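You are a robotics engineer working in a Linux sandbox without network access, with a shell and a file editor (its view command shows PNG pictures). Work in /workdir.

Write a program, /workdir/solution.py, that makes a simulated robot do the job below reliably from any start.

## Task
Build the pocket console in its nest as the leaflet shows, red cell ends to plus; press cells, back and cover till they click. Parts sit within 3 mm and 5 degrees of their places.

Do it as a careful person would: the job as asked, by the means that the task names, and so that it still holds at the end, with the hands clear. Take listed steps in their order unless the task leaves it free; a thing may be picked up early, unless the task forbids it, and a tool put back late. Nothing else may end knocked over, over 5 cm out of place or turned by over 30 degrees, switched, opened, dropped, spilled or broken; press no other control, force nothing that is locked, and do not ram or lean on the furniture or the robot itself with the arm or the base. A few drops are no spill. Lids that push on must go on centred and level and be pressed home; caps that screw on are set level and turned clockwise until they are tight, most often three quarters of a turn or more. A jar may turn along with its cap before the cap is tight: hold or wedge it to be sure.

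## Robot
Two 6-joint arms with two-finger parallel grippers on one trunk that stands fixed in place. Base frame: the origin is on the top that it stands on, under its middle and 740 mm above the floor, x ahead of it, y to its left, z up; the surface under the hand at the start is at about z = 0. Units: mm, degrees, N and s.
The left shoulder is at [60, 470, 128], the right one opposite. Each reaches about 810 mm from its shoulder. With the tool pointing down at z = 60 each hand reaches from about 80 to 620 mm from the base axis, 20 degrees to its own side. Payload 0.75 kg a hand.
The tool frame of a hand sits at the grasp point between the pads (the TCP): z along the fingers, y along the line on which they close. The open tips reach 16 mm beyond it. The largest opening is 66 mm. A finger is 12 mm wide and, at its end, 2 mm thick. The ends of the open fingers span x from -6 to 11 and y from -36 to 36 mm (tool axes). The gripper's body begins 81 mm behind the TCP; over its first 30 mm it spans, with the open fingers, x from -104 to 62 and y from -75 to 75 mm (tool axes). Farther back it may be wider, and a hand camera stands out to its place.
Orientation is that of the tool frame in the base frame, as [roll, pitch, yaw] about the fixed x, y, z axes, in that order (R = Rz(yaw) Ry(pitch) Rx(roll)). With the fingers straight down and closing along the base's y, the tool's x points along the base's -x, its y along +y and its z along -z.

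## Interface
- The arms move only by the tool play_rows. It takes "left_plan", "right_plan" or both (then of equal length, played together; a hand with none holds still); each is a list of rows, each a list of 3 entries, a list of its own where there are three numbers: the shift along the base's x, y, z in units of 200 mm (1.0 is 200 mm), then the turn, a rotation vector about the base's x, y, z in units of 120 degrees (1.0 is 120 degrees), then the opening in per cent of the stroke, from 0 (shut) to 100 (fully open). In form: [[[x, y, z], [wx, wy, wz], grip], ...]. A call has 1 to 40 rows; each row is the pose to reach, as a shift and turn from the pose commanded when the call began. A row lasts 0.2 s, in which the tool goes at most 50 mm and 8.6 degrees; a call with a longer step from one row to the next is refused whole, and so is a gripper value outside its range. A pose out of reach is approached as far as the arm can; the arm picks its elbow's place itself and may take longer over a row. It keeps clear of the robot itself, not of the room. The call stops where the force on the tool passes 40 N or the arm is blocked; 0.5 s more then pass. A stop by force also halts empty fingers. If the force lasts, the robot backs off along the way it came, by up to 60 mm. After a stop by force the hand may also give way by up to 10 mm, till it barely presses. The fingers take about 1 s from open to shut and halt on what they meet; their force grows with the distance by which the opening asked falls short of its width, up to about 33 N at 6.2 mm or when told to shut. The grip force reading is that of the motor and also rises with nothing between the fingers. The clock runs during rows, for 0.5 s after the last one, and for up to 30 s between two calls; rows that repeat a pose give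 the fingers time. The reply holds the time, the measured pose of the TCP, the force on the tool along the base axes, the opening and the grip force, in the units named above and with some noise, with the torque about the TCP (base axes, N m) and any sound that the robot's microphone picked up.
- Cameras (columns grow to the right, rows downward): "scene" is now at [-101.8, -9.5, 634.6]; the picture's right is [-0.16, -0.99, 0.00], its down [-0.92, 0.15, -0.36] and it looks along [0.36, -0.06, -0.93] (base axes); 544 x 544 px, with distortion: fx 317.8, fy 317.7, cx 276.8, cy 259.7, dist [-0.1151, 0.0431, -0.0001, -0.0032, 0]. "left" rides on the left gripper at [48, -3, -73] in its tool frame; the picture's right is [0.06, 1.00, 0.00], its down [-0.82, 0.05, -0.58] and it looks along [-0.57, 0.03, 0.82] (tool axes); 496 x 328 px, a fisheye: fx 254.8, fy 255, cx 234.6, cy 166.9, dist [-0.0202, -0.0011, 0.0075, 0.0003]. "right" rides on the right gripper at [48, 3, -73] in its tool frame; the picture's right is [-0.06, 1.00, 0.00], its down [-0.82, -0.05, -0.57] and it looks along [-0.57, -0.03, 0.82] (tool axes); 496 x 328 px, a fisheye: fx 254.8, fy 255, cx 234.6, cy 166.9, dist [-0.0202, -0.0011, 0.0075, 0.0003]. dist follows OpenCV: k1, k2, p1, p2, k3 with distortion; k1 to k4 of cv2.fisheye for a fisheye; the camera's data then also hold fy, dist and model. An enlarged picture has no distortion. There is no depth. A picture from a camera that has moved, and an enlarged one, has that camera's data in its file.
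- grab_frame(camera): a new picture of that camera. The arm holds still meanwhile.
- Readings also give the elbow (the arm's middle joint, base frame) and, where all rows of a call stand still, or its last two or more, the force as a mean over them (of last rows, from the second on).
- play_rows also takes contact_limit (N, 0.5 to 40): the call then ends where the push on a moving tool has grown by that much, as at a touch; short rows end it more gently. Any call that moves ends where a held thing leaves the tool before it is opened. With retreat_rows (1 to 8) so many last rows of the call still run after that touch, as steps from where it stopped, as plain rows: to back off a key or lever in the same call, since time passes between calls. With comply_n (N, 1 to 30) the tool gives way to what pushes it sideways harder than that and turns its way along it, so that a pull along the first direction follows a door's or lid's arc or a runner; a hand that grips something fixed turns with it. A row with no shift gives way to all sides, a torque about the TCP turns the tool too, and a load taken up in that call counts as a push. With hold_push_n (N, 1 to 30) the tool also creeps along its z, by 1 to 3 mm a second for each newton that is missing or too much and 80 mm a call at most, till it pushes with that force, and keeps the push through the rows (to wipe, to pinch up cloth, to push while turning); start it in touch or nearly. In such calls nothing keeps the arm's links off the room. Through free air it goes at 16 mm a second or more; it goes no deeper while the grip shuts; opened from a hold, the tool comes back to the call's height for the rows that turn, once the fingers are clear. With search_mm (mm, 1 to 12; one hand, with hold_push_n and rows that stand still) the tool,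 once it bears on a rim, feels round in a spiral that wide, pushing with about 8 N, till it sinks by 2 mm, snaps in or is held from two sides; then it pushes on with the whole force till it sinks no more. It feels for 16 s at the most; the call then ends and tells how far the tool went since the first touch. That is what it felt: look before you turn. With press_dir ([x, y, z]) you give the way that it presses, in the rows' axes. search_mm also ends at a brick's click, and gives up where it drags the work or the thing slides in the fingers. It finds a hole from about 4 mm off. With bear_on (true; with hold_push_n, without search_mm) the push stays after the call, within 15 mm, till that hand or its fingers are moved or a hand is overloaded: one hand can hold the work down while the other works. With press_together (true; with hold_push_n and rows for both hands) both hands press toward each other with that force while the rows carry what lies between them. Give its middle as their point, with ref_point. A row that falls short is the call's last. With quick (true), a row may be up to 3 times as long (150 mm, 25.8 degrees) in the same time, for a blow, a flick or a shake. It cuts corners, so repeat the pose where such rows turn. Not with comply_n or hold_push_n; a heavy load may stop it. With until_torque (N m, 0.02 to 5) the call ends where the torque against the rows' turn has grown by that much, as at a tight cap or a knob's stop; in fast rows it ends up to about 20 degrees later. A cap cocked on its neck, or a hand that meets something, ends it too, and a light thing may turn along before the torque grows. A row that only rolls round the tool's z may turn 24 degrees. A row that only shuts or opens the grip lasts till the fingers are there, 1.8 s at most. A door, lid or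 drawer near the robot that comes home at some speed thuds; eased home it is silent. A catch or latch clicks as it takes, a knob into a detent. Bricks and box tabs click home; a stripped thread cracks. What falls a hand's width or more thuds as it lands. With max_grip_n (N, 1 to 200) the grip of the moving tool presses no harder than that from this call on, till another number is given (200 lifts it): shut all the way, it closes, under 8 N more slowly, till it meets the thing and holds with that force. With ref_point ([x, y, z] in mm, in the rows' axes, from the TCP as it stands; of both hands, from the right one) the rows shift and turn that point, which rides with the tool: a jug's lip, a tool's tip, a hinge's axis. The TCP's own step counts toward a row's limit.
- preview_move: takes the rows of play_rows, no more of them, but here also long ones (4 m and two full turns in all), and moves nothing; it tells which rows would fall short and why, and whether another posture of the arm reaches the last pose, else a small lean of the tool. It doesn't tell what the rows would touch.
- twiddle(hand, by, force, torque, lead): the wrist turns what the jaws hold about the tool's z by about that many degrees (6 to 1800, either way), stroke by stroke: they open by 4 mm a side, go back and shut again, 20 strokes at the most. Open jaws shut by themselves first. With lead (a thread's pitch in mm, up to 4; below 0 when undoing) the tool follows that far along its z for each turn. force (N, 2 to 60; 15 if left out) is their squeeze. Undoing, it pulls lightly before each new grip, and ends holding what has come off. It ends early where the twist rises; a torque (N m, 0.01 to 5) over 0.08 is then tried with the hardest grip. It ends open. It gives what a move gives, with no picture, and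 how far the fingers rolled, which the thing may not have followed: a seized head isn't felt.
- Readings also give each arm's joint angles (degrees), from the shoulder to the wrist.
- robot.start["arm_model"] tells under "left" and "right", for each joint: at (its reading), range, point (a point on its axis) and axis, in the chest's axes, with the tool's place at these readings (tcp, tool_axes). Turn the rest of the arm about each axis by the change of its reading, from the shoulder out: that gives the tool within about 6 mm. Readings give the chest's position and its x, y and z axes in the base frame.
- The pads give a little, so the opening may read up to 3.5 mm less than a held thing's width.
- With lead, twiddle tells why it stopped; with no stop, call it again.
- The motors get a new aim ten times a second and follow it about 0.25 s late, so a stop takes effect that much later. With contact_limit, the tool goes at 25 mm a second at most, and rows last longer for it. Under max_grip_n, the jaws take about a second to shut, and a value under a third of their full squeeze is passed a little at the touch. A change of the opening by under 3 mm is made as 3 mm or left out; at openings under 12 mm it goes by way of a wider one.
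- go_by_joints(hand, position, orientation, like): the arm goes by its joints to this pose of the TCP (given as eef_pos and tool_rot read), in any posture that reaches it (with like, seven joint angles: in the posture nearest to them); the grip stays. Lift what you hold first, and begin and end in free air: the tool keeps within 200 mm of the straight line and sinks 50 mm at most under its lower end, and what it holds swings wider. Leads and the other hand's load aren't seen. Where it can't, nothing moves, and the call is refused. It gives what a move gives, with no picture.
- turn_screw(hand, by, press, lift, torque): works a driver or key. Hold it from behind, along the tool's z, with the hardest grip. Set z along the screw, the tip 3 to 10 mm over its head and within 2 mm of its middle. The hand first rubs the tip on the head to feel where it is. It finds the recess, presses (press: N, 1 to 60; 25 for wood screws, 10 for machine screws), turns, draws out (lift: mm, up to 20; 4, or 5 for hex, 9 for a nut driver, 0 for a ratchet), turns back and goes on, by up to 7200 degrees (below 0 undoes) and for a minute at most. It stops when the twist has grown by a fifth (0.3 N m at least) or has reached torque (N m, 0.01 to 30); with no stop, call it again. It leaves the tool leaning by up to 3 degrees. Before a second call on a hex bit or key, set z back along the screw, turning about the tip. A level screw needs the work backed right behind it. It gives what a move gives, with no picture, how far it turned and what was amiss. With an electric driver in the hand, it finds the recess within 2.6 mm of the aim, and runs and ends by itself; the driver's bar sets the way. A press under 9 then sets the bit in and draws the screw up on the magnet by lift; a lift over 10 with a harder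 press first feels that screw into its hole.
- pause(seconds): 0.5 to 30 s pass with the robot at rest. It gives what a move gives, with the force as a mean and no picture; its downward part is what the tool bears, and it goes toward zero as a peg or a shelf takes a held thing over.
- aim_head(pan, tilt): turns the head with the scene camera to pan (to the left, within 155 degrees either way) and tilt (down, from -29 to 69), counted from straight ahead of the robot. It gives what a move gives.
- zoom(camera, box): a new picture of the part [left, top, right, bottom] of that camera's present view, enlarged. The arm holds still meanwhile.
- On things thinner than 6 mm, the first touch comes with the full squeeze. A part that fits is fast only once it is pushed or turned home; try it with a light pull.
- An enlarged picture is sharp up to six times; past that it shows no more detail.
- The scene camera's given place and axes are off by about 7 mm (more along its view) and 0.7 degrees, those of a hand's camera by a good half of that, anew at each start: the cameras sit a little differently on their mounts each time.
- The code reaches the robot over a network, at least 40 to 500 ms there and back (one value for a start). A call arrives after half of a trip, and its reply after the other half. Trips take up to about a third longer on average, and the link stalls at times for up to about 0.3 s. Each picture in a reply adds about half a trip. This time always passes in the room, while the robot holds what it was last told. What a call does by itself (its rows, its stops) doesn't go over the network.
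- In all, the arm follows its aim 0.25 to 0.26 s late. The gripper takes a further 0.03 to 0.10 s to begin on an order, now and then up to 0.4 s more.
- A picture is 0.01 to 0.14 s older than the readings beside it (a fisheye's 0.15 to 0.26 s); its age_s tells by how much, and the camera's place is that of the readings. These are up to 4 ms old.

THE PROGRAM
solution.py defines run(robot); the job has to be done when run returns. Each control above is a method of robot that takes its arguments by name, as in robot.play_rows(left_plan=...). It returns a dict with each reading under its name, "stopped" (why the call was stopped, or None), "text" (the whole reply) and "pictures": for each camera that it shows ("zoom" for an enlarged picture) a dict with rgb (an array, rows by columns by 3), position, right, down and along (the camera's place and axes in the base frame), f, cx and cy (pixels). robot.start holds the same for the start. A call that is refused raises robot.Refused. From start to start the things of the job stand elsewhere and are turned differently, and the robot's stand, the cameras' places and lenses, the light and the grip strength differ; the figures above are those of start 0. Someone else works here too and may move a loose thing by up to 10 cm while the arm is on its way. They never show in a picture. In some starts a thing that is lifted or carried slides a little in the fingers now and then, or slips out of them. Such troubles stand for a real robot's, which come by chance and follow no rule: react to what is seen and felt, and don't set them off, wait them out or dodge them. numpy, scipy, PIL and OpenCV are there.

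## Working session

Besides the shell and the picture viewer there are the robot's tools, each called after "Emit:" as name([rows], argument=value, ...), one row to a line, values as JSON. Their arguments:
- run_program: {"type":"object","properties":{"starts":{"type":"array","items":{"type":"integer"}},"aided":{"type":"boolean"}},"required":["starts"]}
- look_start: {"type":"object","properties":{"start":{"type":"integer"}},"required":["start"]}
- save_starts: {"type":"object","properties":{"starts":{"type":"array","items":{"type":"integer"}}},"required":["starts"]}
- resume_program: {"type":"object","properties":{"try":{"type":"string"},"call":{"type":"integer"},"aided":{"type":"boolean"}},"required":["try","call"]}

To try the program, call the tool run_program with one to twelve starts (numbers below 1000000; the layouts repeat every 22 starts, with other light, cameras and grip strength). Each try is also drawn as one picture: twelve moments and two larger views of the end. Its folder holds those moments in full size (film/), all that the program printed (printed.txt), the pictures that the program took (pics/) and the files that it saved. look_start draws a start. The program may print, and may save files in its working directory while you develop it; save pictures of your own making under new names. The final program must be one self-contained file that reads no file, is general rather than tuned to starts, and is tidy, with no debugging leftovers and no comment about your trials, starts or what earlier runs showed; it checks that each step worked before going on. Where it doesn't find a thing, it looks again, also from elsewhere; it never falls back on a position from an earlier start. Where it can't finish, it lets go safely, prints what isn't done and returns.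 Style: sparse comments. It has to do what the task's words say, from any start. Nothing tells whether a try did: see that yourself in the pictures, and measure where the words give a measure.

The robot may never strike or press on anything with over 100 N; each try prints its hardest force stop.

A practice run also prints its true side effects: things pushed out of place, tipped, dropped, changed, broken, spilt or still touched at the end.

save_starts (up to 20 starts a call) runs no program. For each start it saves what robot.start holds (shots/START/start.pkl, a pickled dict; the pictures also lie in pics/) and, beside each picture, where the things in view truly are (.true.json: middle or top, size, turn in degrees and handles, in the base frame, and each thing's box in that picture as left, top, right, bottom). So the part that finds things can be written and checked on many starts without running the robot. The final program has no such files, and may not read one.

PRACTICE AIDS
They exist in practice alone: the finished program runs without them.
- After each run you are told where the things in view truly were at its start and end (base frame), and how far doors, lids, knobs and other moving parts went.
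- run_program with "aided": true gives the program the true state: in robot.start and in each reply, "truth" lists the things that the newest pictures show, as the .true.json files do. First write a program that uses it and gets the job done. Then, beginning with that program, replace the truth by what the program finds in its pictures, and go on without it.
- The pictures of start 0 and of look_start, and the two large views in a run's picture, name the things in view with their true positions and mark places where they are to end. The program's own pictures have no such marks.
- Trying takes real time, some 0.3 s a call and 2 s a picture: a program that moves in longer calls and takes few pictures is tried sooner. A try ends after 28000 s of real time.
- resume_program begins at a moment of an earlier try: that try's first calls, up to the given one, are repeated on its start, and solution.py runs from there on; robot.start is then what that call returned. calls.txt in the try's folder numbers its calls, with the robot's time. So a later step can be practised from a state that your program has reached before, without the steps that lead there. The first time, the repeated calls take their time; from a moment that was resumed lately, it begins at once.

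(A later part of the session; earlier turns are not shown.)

View /workdir/v/a.png

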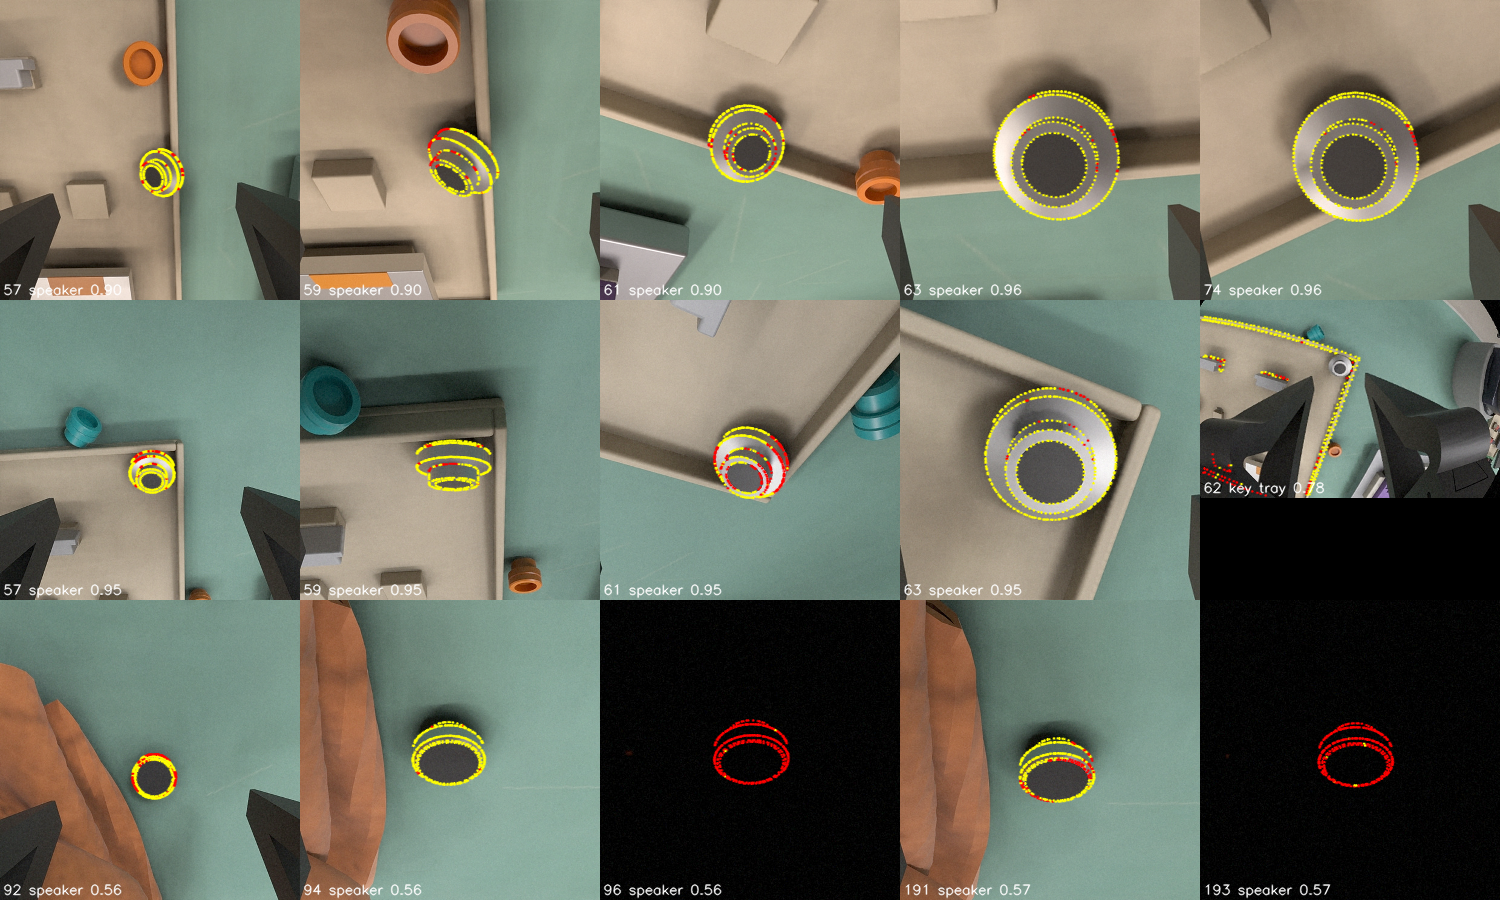

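```bash
cd /workdir; wc -l src/*.py; cat src/j_job.py
```

```text
    85 src/a_geom.py
    40 src/b_kin.py
    55 src/c_cam.py
   311 src/d_shape.py
    82 src/d_tint.py
   175 src/e_models.py
    91 src/e_pose.py
   427 src/f_arm.py
   289 src/g_bench.py
   113 src/h_parts.py
   138 src/i_plan.py
   281 src/j_job.py
  2087 total


# ---------------------------------------------------------------- the job

TRIES, FLUSH = 8, 1.8


class Builder(Planner):
    def pick(self, arm, part):
        def hand(back):
            return part.T @ local @ shift(z=-back)

        part.known = False
        grip, local, opening = self.choose_grasp(arm, part)
        arm.opening = min(66, opening + 14 * (self.room_for(hand(24), opening + 14, self.bodies(part)) > 2))
        self.travel(arm, hand(24))
        self.glance(arm, part.middle)
        found = self.measure(self.close_up(arm, part), part, (6, 6, 0.25, 1, 1, 6))
        if found is None:
            raise Trouble(f"the {part.name} is not where it was")
        part.put(part.on, found)
        part.misses.append(hand(0))
        arm.opening = min(66, opening)
        arm.move(hand(13))
        arm.align(hand(0), 1.0)
        arm.creep(hand(6), (0.6, 1.5), 5.0)
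        left = arm.guide(hand(0), pace=2.0)
        if left > 1.0:
            raise Trouble(f"the fingers did not get round the {part.name}")
        if left < -0.9:
            arm.creep(hand(0), (0.8, 0.7), tries=4)
        arm.squeeze = part.squeeze
        arm.set_opening(0)
        if not -4 < arm.width - grip.width < 2:
            arm.set_opening(opening)
            raise Trouble(f"the {part.name} was not gripped")
        part.put(arm, part.T)
        part.local[1, 3] -= apply(part.local, grip.centre)[1]
        part.misses.pop()
        arm.load, arm.span, arm.hold = part, grip.width, part.local
        self.look_in_hand(arm)
        arm.guide(shift(z=5) @ arm.T, 5, 2.5)
        arm.move(shift(z=17) @ arm.T)

    def look_in_hand(self, arm):
        """Measures the load; it is taken to sit as deep in the fingers as before, unless it has clearly slid."""
        part, axes = arm.load, arm.T[:3, :3]
        if arm.width < arm.span - 4.5:
            raise Trouble(f"the {part.name} has slipped out")
        view, centre = self.close_up(arm, part), shift(*part.shape.middle)
        free = self.measure(view, part, (3, 0.6, 3, 3, 12, 6), None, axes)
        if free is None:
            return False
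        part.put(arm, free)
        slid = gap(arm.hold @ centre, part.local @ centre)
        if abs(slid[2]) > (2.6 if part.axis == 1 else 1.3) or abs(slid[4]) > 7:
            arm.hold = part.local
        firm = self.measure(view, part, (3, 0.4, 0.2, 2, 2, 6), arm.T @ arm.hold, axes)
        part.put(arm, free if firm is None else firm)
        return True

    def let_go(self, arm, on):
        part, arm.load = arm.load, None
        part.put(on, part.T)
        bodies, span = self.bodies(part), round(arm.span)
        arm.set_opening(span + next((spare for spare in (12, 9, 7, 5) if self.room_for(arm.T, span + spare, bodies) > 0.3), 3))
        arm.creep(arm.T @ shift(z=-7), (1.0, 2.5), 2.0, 8)
        arm.move(arm.T @ shift(z=-18))

    def set_down(self, arm):
        part = arm.load
        for _ in range(2):
            rest = self.resting(arm, part, part.local, arm.span)
            if rest is None:
                raise Trouble(f"there is no place to lay the {part.name} down")
            self.travel(arm, shift(z=16) @ rest @ inv(part.local))
            if self.glance(arm, rest[:3, 3]):
                break
            self.look_round()
        else:
            raise Trouble(f"the {arm.tray.name} is not made out")
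        arm.move(shift(z=7) @ rest @ inv(part.local))
        arm.guide(rest @ inv(part.local), 1.0, 2.0)
        self.let_go(arm, arm.tray)

    def sight_base(self, arm, part):
        base = part.base
        seen = self.glance(arm, apply(base.T, part.seat[:3, 3]))
        if isinstance(base, Part):
            found = self.measure(self.close_up(arm, base), base, (1.5, 1.5, 0.3, 0.5, 0.5, 1))
            seen = found is not None
            if seen:
                base.put(base.on, found)
        if not seen:
            raise Trouble(f"the {base.name} is not made out")

    def seat(self, arm, seat):
        """Lowers the held part into its seat and lets go of it."""
        def hand(up):
            return shift(z=up) @ part.base.T @ seat @ inv(part.local)

        part = arm.load
        large, rim = part.shape.size > 60, part.entry
        for side in (-55, 55) if large else (0,):
            self.travel(arm, shift(side) @ hand(rim + 14))
            self.sight_base(arm, part)
        self.look_in_hand(arm)
        self.travel(arm, hand(rim + 7))
        for peck in range(7):
            aside = turn(z=137 * peck) @ [0.5 * (peck > 1), 0, 0, 1]
            arm.align(hand(0), min(1.0, 20 / part.shape.size))
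            arm.creep(hand(rim + 3), (0.7, 1.0))
            if part.name != "board":  # it hides the whole face
                self.sight_base(arm, part)
            if not self.look_in_hand(arm):
                raise Trouble(f"the {part.name} is not made out in the hand")
            arm.align(hand(0), min(1.5, 30 / part.shape.size))
            arm.creep(shift(*aside[:3]) @ hand(rim + 2), (0.25, 0.8))
            left = part.drop + arm.guide(shift(*aside[:3]) @ hand(part.drop), rim - 0.8 - part.drop)
            if left < np.clip(rim - 2, 1.2, 2.5) + part.drop / 2 + part.proud:
                return self.let_go(arm, part.base)
            arm.guide(hand(max(left, rim) + 2.5), max(left, rim) + 2.5, 2.0)
        raise Trouble(f"the {part.name} does not go into its seat")

    def inspect(self, arm, part):
        """Looks at a part's seat from two sides, and tells how far the part is off to the side and how high it stands."""
        middle, views = apply(part.base.T @ part.seat, part.shape.middle), []
        arm.opening = 66
        for slant in (10, 40):
            order = sorted(YAWS, key=lambda yaw: (part.axis == 1 and abs(yaw) != 90, abs(wrap(yaw - heading(arm.T @ DOWN)))))
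            self.view_from(arm, middle, 105 + 1.3 * part.shape.size, order, slant)
            self.glance(arm, middle)
            views.append(arm.picture(middle, part.shape.size + 8))
        goal, centre = part.base.T @ part.seat, shift(*part.shape.middle)
        found = max((fit(views, part.shape, T, self.around(part), 2.0, (3, 3, 3, 6, 6, 0.1 if part.pitch else 6), slack=0.1)
                     for T in (part.T, part.like(goal, part.T), shift(z=1.5) @ part.like(goal, part.T))),
                    key=lambda f: f.evidence)
        part.known = found.score > GOOD - 0.1
        if not part.known:
            return np.inf, np.inf
        part.put(part.base, part.like(found.T, part.T))
        miss = gap(goal @ centre, part.like(found.T, goal) @ centre)
        return np.linalg.norm(miss[:2]), max(miss[2], np.linalg.norm(miss[3:]) * max(1.0, part.shape.size / 40) / 3)

    def press(self, arm, part):
        """Presses firmly on a part with the fingertips, and harder till it clicks; a tilted one also toward its low end."""
        part.pressed += 1
        way = np.r_[np.clip(4 * part.T[:2, 2], -0.4, 0.4), -1]
        for grip in part.presses:
            hands = [part.T @ grip.hand(side) for side in grip.sides]
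            hand = min(hands, key=lambda T: self.swing(arm, T) if self.reachable(arm, T, -2) else np.inf)
            arm.opening = grip.width
            self.travel(arm, shift(z=10) @ hand)
            arm.creep(shift(z=2.5) @ hand, (0.6, 1.0))
            arm.guide(shift(z=-part.proud - 1) @ hand, 8)
            spot = arm.T
            with suppress(Trouble):  # the robot's own stop on force ends the hardest press
                for count in range(12):
                    if (count < 3 or not arm.clicked) and np.linalg.norm(arm.left(spot)[:2]) < 3:
                        arm.push(way)
            arm.move(shift(z=20) @ arm.T)
            if arm.clicked:
                return

    def recover(self):
        """Gets the hand that was at work clear after a mishap, and lays down what it still holds."""
        arm, part = self.busy, self.busy.load
        arm.send([arm.command] * 3)
        if part and arm.width < arm.span - 4.5:
            arm.load, middle = None, part.middle
            fall = middle[2] - self.level(middle, part) - part.shape.middle[2]
            part.put(self.nearest(middle), shift(z=-fall) @ part.T)
        if arm.T[2, 3] < 90:
            arm.move(arm.above(arm.T, 25) if arm.load else arm.above(arm.T @ shift(z=-12), 15))
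        if arm.lost:
            arm.regain()
        if arm.load:
            self.set_down(arm)

    def attempt(self, part):
        """Takes a part a step nearer to being fitted; tells whether it is."""
        def placed():
            return aside < (1.5 if part.presses else 2.0) and high < FLUSH + part.proud

        if not part.known:
            self.locate(part)
        arm = self.arm_for(part, part.middle)
        self.take_turn(arm)
        near = np.linalg.norm(gap(part.base.T @ part.seat, part.T)[:3]) < 7
        aside, high = self.inspect(arm, part) if near else (np.inf, np.inf)
        arm.clicked &= near and bool(part.presses)
        if part.known and not arm.clicked and (part.pressed > 2 or not placed()):
            self.pick(arm, part)
            seating = self.look_in_hand(arm) and self.seating(arm, part, part.local, arm.span)
            if not seating:
                return self.set_down(arm)
            part.pressed, arm.clicked = 0, False
            self.seat(arm, seating[1])
            aside, high = self.inspect(arm, part)
        if not part.presses:
            return placed()
        if part.known and (high > FLUSH - 0.3 if arm.clicked else placed()):
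            self.press(arm, part)
            aside, high = self.inspect(arm, part)
        return arm.clicked and max(aside, high) < 3.3 + (part.pressed > 1)

    def fit_in(self, part):
        reason, upset = f"the {part.name} does not stay in its seat", False
        for _ in range(TRIES):
            try:
                if upset:
                    self.recover()
                    self.look_round()
                upset = False
                if self.attempt(part):
                    return
            except Trouble as trouble:
                reason, upset = str(trouble), True
        raise Trouble(reason)

    def take_stock(self):
        self.park(self.left)
        self.park(self.right)
        for fixture in (self.face, self.keys, self.boards):
            for pan in (self.head.pan, 20, -20, 0):
                self.head.aim(pan)
                if self.find_fixture(fixture):
                    break
            else:
                raise Trouble(f"the {fixture.name} was not found")
        for part in reversed(self.parts):
            if not part.known:
                with suppress(Trouble):
                    self.locate(part)

    def absorb(self, *parts):
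        """From now on these parts count as one piece with the face."""
        poses = {part: inv(self.face.T) @ part.T for part in parts}
        self.face.shape = Shape(self.face.shape.solids
                                + [solid.moved(T) for part, T in poses.items() for solid in part.shape.solids])
        for part in self.parts:
            if part in poses:
                part.on = None
            elif part.base in poses:
                part.base, part.seat = self.face, poses[part.base] @ part.seat

    def finish(self, part):
        self.left.clicked = self.right.clicked = False
        self.fit_in(part)
        if part.name == "near cell":
            self.absorb(part.base, *[cell for cell in self.parts if cell.base is part.base])
        if part.name == "back":
            part.local = nudge(part.seat, gap(part.seat, part.like(part.local, part.seat)) * [1, 1, 0, 0, 0, 1])
            self.absorb(part)

    def withdraw(self):
        """Frees the hands and takes them out of the way."""
        arm = self.busy
        for _ in range(3):
            with suppress(Trouble):
                if arm.load or arm.T[2, 3] < 90:
                    self.recover()
                self.park(self.left)
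                return self.park(self.right)
        with suppress(Trouble):
            if arm.load:
                arm.guide(shift(z=-arm.T[2, 3]) @ arm.T, pace=3.0)
                self.let_go(arm, self.nearest(arm.load.middle))


def run(robot):
    builder = Builder(robot)
    todo = list(builder.parts)
    try:
        builder.take_stock()
        while todo:
            builder.finish(todo[0])
            todo.pop(0)
    except Trouble as trouble:
        print(f"Stopped because {trouble}. Not fitted: {', '.join(part.name for part in todo)}.")
    builder.withdraw()
```

```bash
cd /workdir; cat src/g_bench.py src/h_parts.py
```

```text
# ---------------------------------------------------------------- the things on the bench

class Fixture:
    """A tray, or the face in its nest; the calibration keeps its place."""

    def __init__(self, name, calibration, shape, under=None):
        self.name, self.calibration, self.shape, self.under = name, calibration, shape, under

    @staticmethod
    def posed(place):
        return shift(*place[:3]) @ turn(z=place[3])

    @property
    def T(self):
        return self.posed(self.calibration.of(self))


class Part:
    """A loose part; it is on a fixture, another part or a hand, or on nothing while its place is unknown.

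    It goes from its home on a tray to its seat on a base, and meets that seat's rim at the entry height.
    turns is the order of its symmetry about z, and axis the one that it is round about, if any.
    pitch is the hand's lean at which its camera sees enough of the part, and drop the last bit that it slides in by itself.
    One that clicks home may stand proud by so much till it is pressed.
    """

    def __init__(self, name, shape, tray, home, base, seat, entry, grips, presses=(), turns=1, axis=None, pitch=0,
                 squeeze=24.0, drop=0.0, proud=0.0):
        self.name, self.shape, self.tray, self.base, self.seat, self.entry = name, shape, tray, base, seat, entry
        self.grips, self.presses, self.turns, self.axis = grips, presses, turns, axis
        self.pitch, self.squeeze, self.drop, self.proud = pitch, squeeze, drop, proud
        self.on, self.local = (None, None) if home is None else (tray, shift(*home))
        self.home, self.known, self.pressed, self.misses = self.local, home is not None, 0, []
        self.points = np.vstack([skin(solid, max(1.2, shape.size / 25)) for solid in shape.solids])

    @property
    def T(self):
        return self.on.T @ self.local

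    @property
    def middle(self):
        return apply(self.T, self.shape.middle)

    def put(self, on, T):
        self.on, self.local = on, inv(on.T) @ T

    def like(self, T, other):
        """Of the poses that look the same as T, the one turned most like the other."""
        if self.axis is not None:
            return pose(T[:3, 3], between(other[:3, self.axis], T[:3, self.axis]) @ other[:3, :3])
        return max((T @ turn(z=360 * k / self.turns) for k in range(self.turns)),
                   key=lambda same: np.trace(same[:3, :3].T @ other[:3, :3]))


class Grip:
    """Jaws closing to a width on a band at a height, their ends reaching past it by the bite; or from end to end."""

    def __init__(self, width, height, bite=0.0, sides=range(0, 360, 15), endwise=False, x=0.0, y=0.0):
        self.width, self.bite, self.sides, self.endwise, self.centre = width, bite, sides, endwise, (x, y, height)

    def hand(self, side, pitch=0.0):
        tip = turn(x=np.sign(pitch) * 90) if self.endwise else turn(y=pitch)
        return shift(*self.centre) @ turn(z=side) @ tip @ shift(z=-self.bite) @ DOWN

    def pitches(self):
        sizes = np.array([90] if self.endwise else [0, 10, 20, 26, 32, 38, 45, 60, 75, 90, 105, 120, 135, 142, 150])
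        return np.unique([sizes, -sizes])


def parts_list(face, keys, boards):
    """The parts in the leaflet's order."""
    across_x, across_y = (-90, 90), (0, 180)
    key_grips = [Grip(12.6, 8.5, 1.6), Grip(12.6, 9.6, 1.4), Grip(12.6, 6.6, 1.2), Grip(11, 5.5, 1.5, endwise=True)]
    board = Part("board", board_shape(), boards, (2, 0, 14.4), face, shift(z=33.3), 3.9,
                 [Grip(49.4, 7, 1.5, across_y, x=x) for x in (13, -13)])
    back = Part("back", back_shape(), boards, (76, 0, 4), face, shift(z=WALL), 3,
                [Grip(57.8, 10, 2, across_x, y=y) for y in (0, 53, -53)],
                [Grip(49, 16.6, 0, across_x), Grip(40, 16.6, 0, across_x, y=45), Grip(40, 16.6, 0, across_x, y=-45)],
                turns=2, proud=2.5)
    return [
        Part("speaker", speaker_shape(), keys, None, face, shift(-16, 47, FLOOR), 2.6,
             [Grip(12, 6.7, 1.3), Grip(18, 2.4, 1.3), Grip(8.1, 4, 1.5, endwise=True)], axis=2),
        Part("screen", screen_shape(), keys, (52, 46, 10), face, shift(z=FLOOR), 3.8,
             [Grip(49.5, 4.2, 1.7, across_y), Grip(39.5, 4.2, 1.7, across_x)]),
        Part("teal key", round_key_shape(TEAL), keys, None, face, shift(9, 42, 16.8), 5.3, key_grips, axis=2, drop=2),
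        Part("orange key", round_key_shape(ORANGE), keys, None, face, shift(1, 57, 16.8), 5.3, key_grips, axis=2, drop=2),
        Part("cross key", cross_key_shape(), keys, None, face, shift(-3, -50, 16.95), 5.2,
             [Grip(25, 9.4, 1.5), Grip(25, 8.2, 1.6), Grip(11, 5.5, 1.5, endwise=True)], turns=4, pitch=-20, drop=1),
        *[Part(name, shoulder_key_shape(), keys, (-50.5, home, 10), face, shift(27.55, seat, FLOOR), 9.9,
               [Grip(7.75, 6.5, 1.7, across_x), Grip(21.2, 4.7, 0.5, across_y, x=3), Grip(25.8, 4.7, 1.2, across_y, x=-2.5)])
          for name, home, seat in (("left shoulder key", 34, 52), ("right shoulder key", -30, -52))],
        Part("oval pad", oval_pad_shape(), keys, (-2, -58, 10), face, shift(5, 49.5, 25.3) @ turn(z=28.07), 2.6,
             [Grip(14.7, 4.9, 1.4, across_x)], turns=2, squeeze=10),
        Part("round pad", round_pad_shape(), keys, (54, -60, 10), face, shift(-3, -50, 24.9), 2.8,
             [Grip(25.1, 5, 1.1)], turns=4, squeeze=10),
        board,
        *[Part(name, cell_shape(), boards, (home, -46, 14.2), board, shift(seat, 0, 7.3), 8.5,
               [Grip(10, 0, 2.0, across_x)], [Grip(14, 5, 0, across_y)], axis=1, proud=4.5)
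          for name, home, seat in (("far cell", -56, 13), ("near cell", -88, -13))],
        back,
        Part("cover", cover_shape(), boards, (-72, 46, 11.6), back, shift(z=13.7), 3.1,
             [Grip(46.4, 5.7, 1.3, across_x), Grip(56.2, 5.7, 1.3, across_y)], [Grip(20, 7, 0, across_x)], turns=2, proud=2)]


GOOD = 0.62
YAWS = np.array([0, 30, -30, 60, -60, 90, -90, 120, -120, 150, -150, 180])


def vantage(point, distance, yaw, slant):
    """The hand's pose whose camera sees a point over the fingers, slant degrees from the upright."""
    T = turn(z=yaw) @ turn(y=20 - slant) @ DOWN
    seen = np.array([44, 0, -88]) + rot([0, -20, 0]) @ [0, 0, distance]
    return pose(point - T[:3, :3] @ seen, T[:3, :3])


class Bench:
    """What stands where, and how to get a hand there and look at it."""

    def __init__(self, robot):
        self.robot, self.calibration = robot, Calibration()
        self.head = Head(robot, self.calibration)
        self.face = Fixture("face", self.calibration, face_shape(), nest_shape())
        self.keys = Fixture("key tray", self.calibration, key_tray_shape())
        self.boards = Fixture("board tray", self.calibration, board_tray_shape())
        self.left = Arm(robot, "left", self.calibration, self.boards)
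        self.right = self.busy = Arm(robot, "right", self.calibration, self.keys)
        self.fixtures, self.parts = [], parts_list(self.face, self.keys, self.boards)

    def bodies(self, *without):
        known = [part for part in self.parts if self.ground(part) is not None]
        return ([TABLE, FEET] + [(fixture.under, fixture.T) for fixture in self.fixtures if fixture.under]
                + [(thing.shape, thing.T) for thing in self.fixtures + known if thing not in without])

    def ground(self, thing):
        """The fixture or hand that a thing rests on in the end."""
        while isinstance(thing, Part):
            thing = thing.on
        return thing if isinstance(thing, Arm) or thing in self.fixtures else None

    def nearest(self, point):
        return min(self.fixtures, key=lambda f: (f.under or f.shape).clearance(apply(inv(f.T), [point]), 400))

    def level(self, point, *without):
        """The height of what lies under a point."""
        return 200 - cast(self.bodies(*without), np.r_[point[:2], 200], np.array([[0, 0, -1.0]]))[0][0]

    def clearance(self, points, bodies, within=4.0):
        return min(shape.clearance(apply(inv(T), points), within) for shape, T in bodies)

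    def room_for(self, hand, width, bodies):
        """The gap that the fingers keep; the hand's bulk must keep 8 mm more."""
        fingers, bulk = hand_points(width)
        return min(self.clearance(apply(hand, fingers), bodies),
                   self.clearance(apply(hand, bulk), bodies + [POST_AND_LEAFLET], 12) - 8)

    # ---- moving

    def way(self, arm, T, *onward):
        """Joint readings that lead to a pose over the top of whatever stands between, if one can go on from there."""
        points = np.vstack(hand_points(round(arm.width)) + ((apply(arm.load.local, arm.load.points),) if arm.load else ()))
        a, b = arm.T[:2, 3], T[:2, 3]
        line = np.linspace(a, b, 2 + int(np.linalg.norm(b - a) / 15))
        reach, top = 45 + (arm.load.shape.size if arm.load else 0), 13.0
        for shape, P in self.bodies(arm.load)[2:]:
            near = cdist(apply(P, shape.middles)[:, :2], line).min(1) < shape.radii + reach
            top = max([top] + [apply(P, np.r_[s.low, s.high])[:, 2].max() for s, n in zip(shape.solids, near) if n])
        aisle = [arm.above(pose([215, P[1, 3], 0], P[:3, :3]), 160) for P in (arm.T, T)]
        for floor, via in ((0, []), (70, []), (110, []), (160, []), (110, aisle[:1]), (110, aisle), (110, [arm.stand_by])):
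            rises = [max(0.0, top + 8 - apply(P, points)[:, 2].min(), floor - P[2, 3]) for P in (arm.T, T)]
            up, over = ([arm.above(P, rise)] * int(rise > 1) for P, rise in zip((arm.T, T), rises))
            with suppress(NoWay):
                path = arm.route(up + via + over + [T])
                hands = [arm.posed(q=q) for q in [arm.q] + path]
                aloft = [P for P in hands if min(np.linalg.norm(np.delete(gap(P, end), 2)) for end in (arm.T, T)) > 12]
                rooms = [self.room_for(P, round(arm.width), [TABLE, FEET]) for P in hands]
                if (all(apply(P, points)[:, 2].min() > top + 4 for P in aloft) and min(rooms) > min(rooms[0], rooms[-1], 2) - 1
                        and arm.can_follow(path + arm.route(onward, path[-1]))):
                    return path
        return None

    def travel(self, arm, T):
        path = self.way(arm, T)
        if path is None:
            raise NoWay(f"the {arm.name} hand has no way to {np.round(T[:3, 3])}")
        arm.follow(path)
        if arm.lost:
            arm.regain()

    def park(self, arm):
        if np.linalg.norm(gap(arm.T, arm.stand_by)) > 30:
            self.travel(arm, arm.stand_by)

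    def take_turn(self, arm):
        self.park(self.left if arm is self.right else self.right)
        self.busy = arm
        if not arm.calibrated:
            self.calibrate(arm)

    def view_from(self, arm, point, distance, yaws, slant):
        """Goes to the first of the vantages that is free and in easy reach, and tells its yaw."""
        bodies = self.bodies(arm.load)
        for further, steeper in ((0, 0), (30, 0), (60, 0), (0, 20), (30, 20), (30, 35), (100, 0), (60, 35)):
            for yaw in yaws:
                T = vantage(point, distance + further, yaw, min(slant + steeper, 65))
                q = arm.solve(T)
                if q is not None and arm.leeway(q) > 8 and self.room_for(T, round(arm.width), bodies) > 3.9:
                    with suppress(NoWay):
                        self.travel(arm, T)
                        return yaw
        raise NoWay(f"the {arm.name} hand has no view of {np.round(point)}")

    # ---- fixtures

    def around(self, *without):
        bodies = self.bodies(*without)
        return lambda view: bodies + view.own

    def hunt(self, view, fixture, reach):
        """Fits a fixture that may be well off its expected place."""
        others, shape, best = self.around(fixture)(view), fixture.shape, Fit(fixture.T)
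        sight, wide = unit(view.T[:3, 3] - fixture.T[:3, 3]), (20, 20, 20, 5, 5, 5)
        for depth in (0, 8, -8, 16, -16):
            T = slide(view, shape, shift(*depth * sight) @ fixture.T, others, reach, (-6, -3, 0, 3, 6))[0]
            for span in (6, 3):
                moved = [(s, T @ inv(fixture.T) @ P) for s, P in others[2:-len(view.own) or None]]
                found = fit([view], shape, T, moved + view.own + [(TABLE[0], T)], span, wide)
                T = found.T
            best = max(best, found, key=lambda f: f.score * min(1, f.count / 60))
        return best

    def survey(self, eye, fixture, views=None, centre=None):
        """Measures a fixture, and with it the eye's own errors; tells whether it was made out."""
        views = views or [eye.picture()]
        doubt, found = self.calibration.doubt(eye, fixture), Fit(fixture.T)
        if doubt < 2:
            found = fit(views, fixture.shape, fixture.T, self.around(fixture), 1.5, (2, 2, 1.5, 1, 1, 1), centre=centre)
        if found.score < GOOD + 0.08:
            found = max(found, self.hunt(views[0], fixture, np.clip(3 * doubt, 10, 40)), key=lambda f: f.score)
        if found.score < GOOD or found.count < 40:
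            return False
        if np.linalg.norm(gap(found.T, fixture.T)[:2]) > 2.5 + 4 * doubt:
            self.calibration.enter(fixture, self.calibration.of(fixture), [20, 20, 0.3, 10])
        self.calibration.observe(eye, fixture, found)
        return True

    def overview(self, fixture):
        return self.head.picture(fixture.T[:3, 3] + [0, 0, 10], 1.15 * fixture.shape.size + 25)

    def find_fixture(self, fixture):
        """Searches the head's picture for a fixture; tells whether it was found."""
        if fixture in self.fixtures:
            self.fixtures.remove(fixture)
        group = [(shape, np.eye(4)) for shape in (fixture.shape, fixture.under) if shape]
        group += [(part.shape, part.local) for part in self.parts if part.on is fixture]
        sheet = Sheet(self.head.picture(), self.bodies(), np.array([160, 0, 10.0]), (180, 430), 3.0)
        self.fixtures.append(fixture)
        merit, yaw = sheet.merit(group, np.arange(-60, 61, 4))
        for spot in sheet.peaks(merit, fixture.shape.size, 3):
            self.calibration.enter(fixture, [*sheet.points[spot][:2], 0, yaw[spot]], [12, 12, 0.7, 3])
            if self.survey(self.head, fixture, [self.overview(fixture)]):
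                return True
        return False

    def look_round(self):
        """Lets the head check that the fixtures stand where they are thought to."""
        self.park(self.left)
        self.park(self.right)
        for fixture in list(self.fixtures):
            place = self.calibration.of(fixture).copy()
            if not (self.survey(self.head, fixture, [self.overview(fixture)]) or self.find_fixture(fixture)):
                self.calibration.enter(fixture, place, [1.5, 1.5, 0.3, 1])  # something lies on it

    def calibrate(self, arm):
        inward = -np.sign(arm.base[1])
        self.park(arm)
        arm.find_fingers()
        for fixture, distance, yaw, slant in ((arm.tray, 220, 0, 20), (arm.tray, 190, 90 * inward, 40),
                                              (self.face, 180, 90 * inward, 15), (self.face, 170, 0, 30)):
            for attempt in range(3):
                self.view_from(arm, fixture.T[:3, 3], distance + 25 * attempt, yaw + YAWS, slant)
                if self.survey(arm, fixture):
                    break
                if attempt:
                    self.look_round()
            else:
                raise Trouble(f"the {arm.name} hand could not measure the {fixture.name}")
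        arm.calibrated = True


# ---------------------------------------------------------------- finding and measuring parts

class Finder(Bench):
    def arm_for(self, part, point):
        own, other = (self.left, self.right) if part.tray is self.boards else (self.right, self.left)
        return own if np.linalg.norm((point - own.base)[:2]) < 595 else other

    def glance(self, arm, point):
        """Checks the hand against the fixture next to a point; tells whether that was made out."""
        fixture = self.nearest(point)
        found = fit([arm.picture()], fixture.shape, fixture.T, self.around(fixture), 2.0, (2, 2, 1.5, 1, 1, 1),
                    centre=apply(inv(fixture.T), point))
        seen = found.score > GOOD - 0.1 and found.count > 40
        if seen:
            self.calibration.observe(arm, fixture, found)
        return seen

    def colours(self, view, part, middle, half, pitch):
        """A view laid out round a point, and how much each spot in it looks like the part."""
        sheet = Sheet(view, self.around(part)(view) + [POST_AND_LEAFLET], middle, (half, half), pitch)
        yaws = [0] if part.axis == 2 or part.turns == 4 else np.arange(0, 360 / part.turns, 10)
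        return sheet, sheet.merit([(part.shape, shift(*-part.shape.middle))], yaws)[0]

    def spots(self, view, part, middle, half, pitch, count):
        sheet, merit = self.colours(view, part, middle, half, pitch)
        return [(merit[k], sheet.points[k]) for k in sheet.peaks(merit, part.shape.size + 3, count) if merit[k] > 0.1]

    def candidates(self, part, last):
        """Places where a part may be: near its last, as the head sees the bench, and as the hands do."""
        if last is not None:
            yield last
        origin, seen = part.tray.T[:3, 3] if last is None else last, []
        fixtures = sorted(self.fixtures, key=lambda fixture: np.linalg.norm(fixture.T[:3, 3] - origin))
        self.look_round()
        for fixture in fixtures:
            middle = fixture.T[:3, 3] + [0, 0, 20 if fixture is self.face else 10]
            seen += self.spots(self.head.picture(middle, 170), part, middle, 160, 1.2, 3)
        reach = 130 if last is None else 40
        seen.sort(key=lambda spot: 0.003 * max(0.0, np.linalg.norm(spot[1] - origin) - reach) - spot[0])
        yield from [point for _, point in seen[:5]]
        for fixture, (x, y) in product(fixtures, ((0, 0), (-60, -60), (60, -60), (60, 60), (-60, 60))):
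            middle = fixture.T[:3, 3] + [x, y, 10]
            arm = self.arm_for(part, middle)
            with suppress(NoWay):
                self.take_turn(arm)
                self.view_from(arm, middle, 220, YAWS + (180 if x < 0 else 0), 20)
                yield from [point for _, point in self.spots(arm.picture(), part, middle, 110, 1.0, 1)]

    def study(self, part, point):
        """Looks at a place from several sides, and takes note of the part if it is there."""
        arm, size = self.arm_for(part, point), part.shape.size
        self.take_turn(arm)
        arm.set_opening(66)
        relief = Relief(self.bodies(part), point, part)
        places, chance = relief.places(point)
        views, yaws, votes = [], [], 0
        for slant in (15, 50, 50):
            order = sorted(YAWS, key=lambda yaw: -min([100] + [abs(wrap(yaw - other)) for other in yaws[1:]]))
            yaws.append(self.view_from(arm, point, 100 + 2 * size, order, slant))
            self.glance(arm, point)
            half = 2 * size + (14 if views else 30)
            views.append(arm.picture(point, half))
            sheet, merit = self.colours(views[-1], part, point, half, size / 14)
            votes = votes + sheet.behind(np.maximum(merit, 0), places) * chance
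            point = places[votes.argmax()]
            if votes.max() < 0.04:
                return False
        found = recognise(views, relief, point, self.around(part))
        T = found.T
        sunk = self.clearance(apply(T, part.points), [(self.face.shape, self.face.T)]) < -1.5
        if found.score < GOOD - 0.04 or found.count < 80 or sunk:
            return False
        if part.axis == 1:
            T = part.like(T, turn(z=np.degrees(np.arctan2(-T[0, 1], T[1, 1]))))
        part.put(self.nearest(point), self.settled(part, T))
        part.known = True
        return True

    def settled(self, part, T):
        """The pose set right on the ground, if it is nearly so."""
        middle = apply(T, part.shape.middle)
        flat = shift(*middle) @ pose(R=between(T[:3, 2], [0, 0, 1.0])) @ shift(*-middle) @ T
        height = flat[2, 3] - self.level(middle, part)
        return shift(z=-height) @ flat if lean(T) < 3.5 and abs(height) < 0.8 else T

    def locate(self, part):
        last, empty = part.middle if self.ground(part) is not None else None, []
        part.on = None
        for point in self.candidates(part, last):
            if all(np.linalg.norm((point - other)[:2]) > 12 for other in empty):
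                with suppress(Trouble):
                    if self.study(part, point):
                        return
                    empty.append(point)
        raise Trouble(f"the {part.name} was not found")

    def close_up(self, arm, part):
        return arm.picture(part.middle, part.shape.size + 9) if part.shape.size < 50 else arm.picture()

    def measure(self, view, part, spread, prior=None, axes=np.eye(3)):
        """The pose of a part that is about where it is thought to be; None if it is not made out there."""
        def refine(T):
            return fit([view], part.shape, T, around, 1.5, spread, part.T if prior is None else prior, axes)

        around = self.around(part)
        best = refine(part.T)
        if best.score < GOOD + 0.12:
            best = max(best, refine(slide(view, part.shape, part.T, around(view), 5.0, (-6, 0, 6))[0]), key=lambda f: f.score)
        if part.pitch:
            best = max([best] + [refine(best.T @ turn(z=spin)) for spin in (-16, -8, 8, 16)], key=lambda f: f.evidence)
        return part.like(best.T, part.T) if best.score > GOOD - 0.1 and best.count > 15 else None
```

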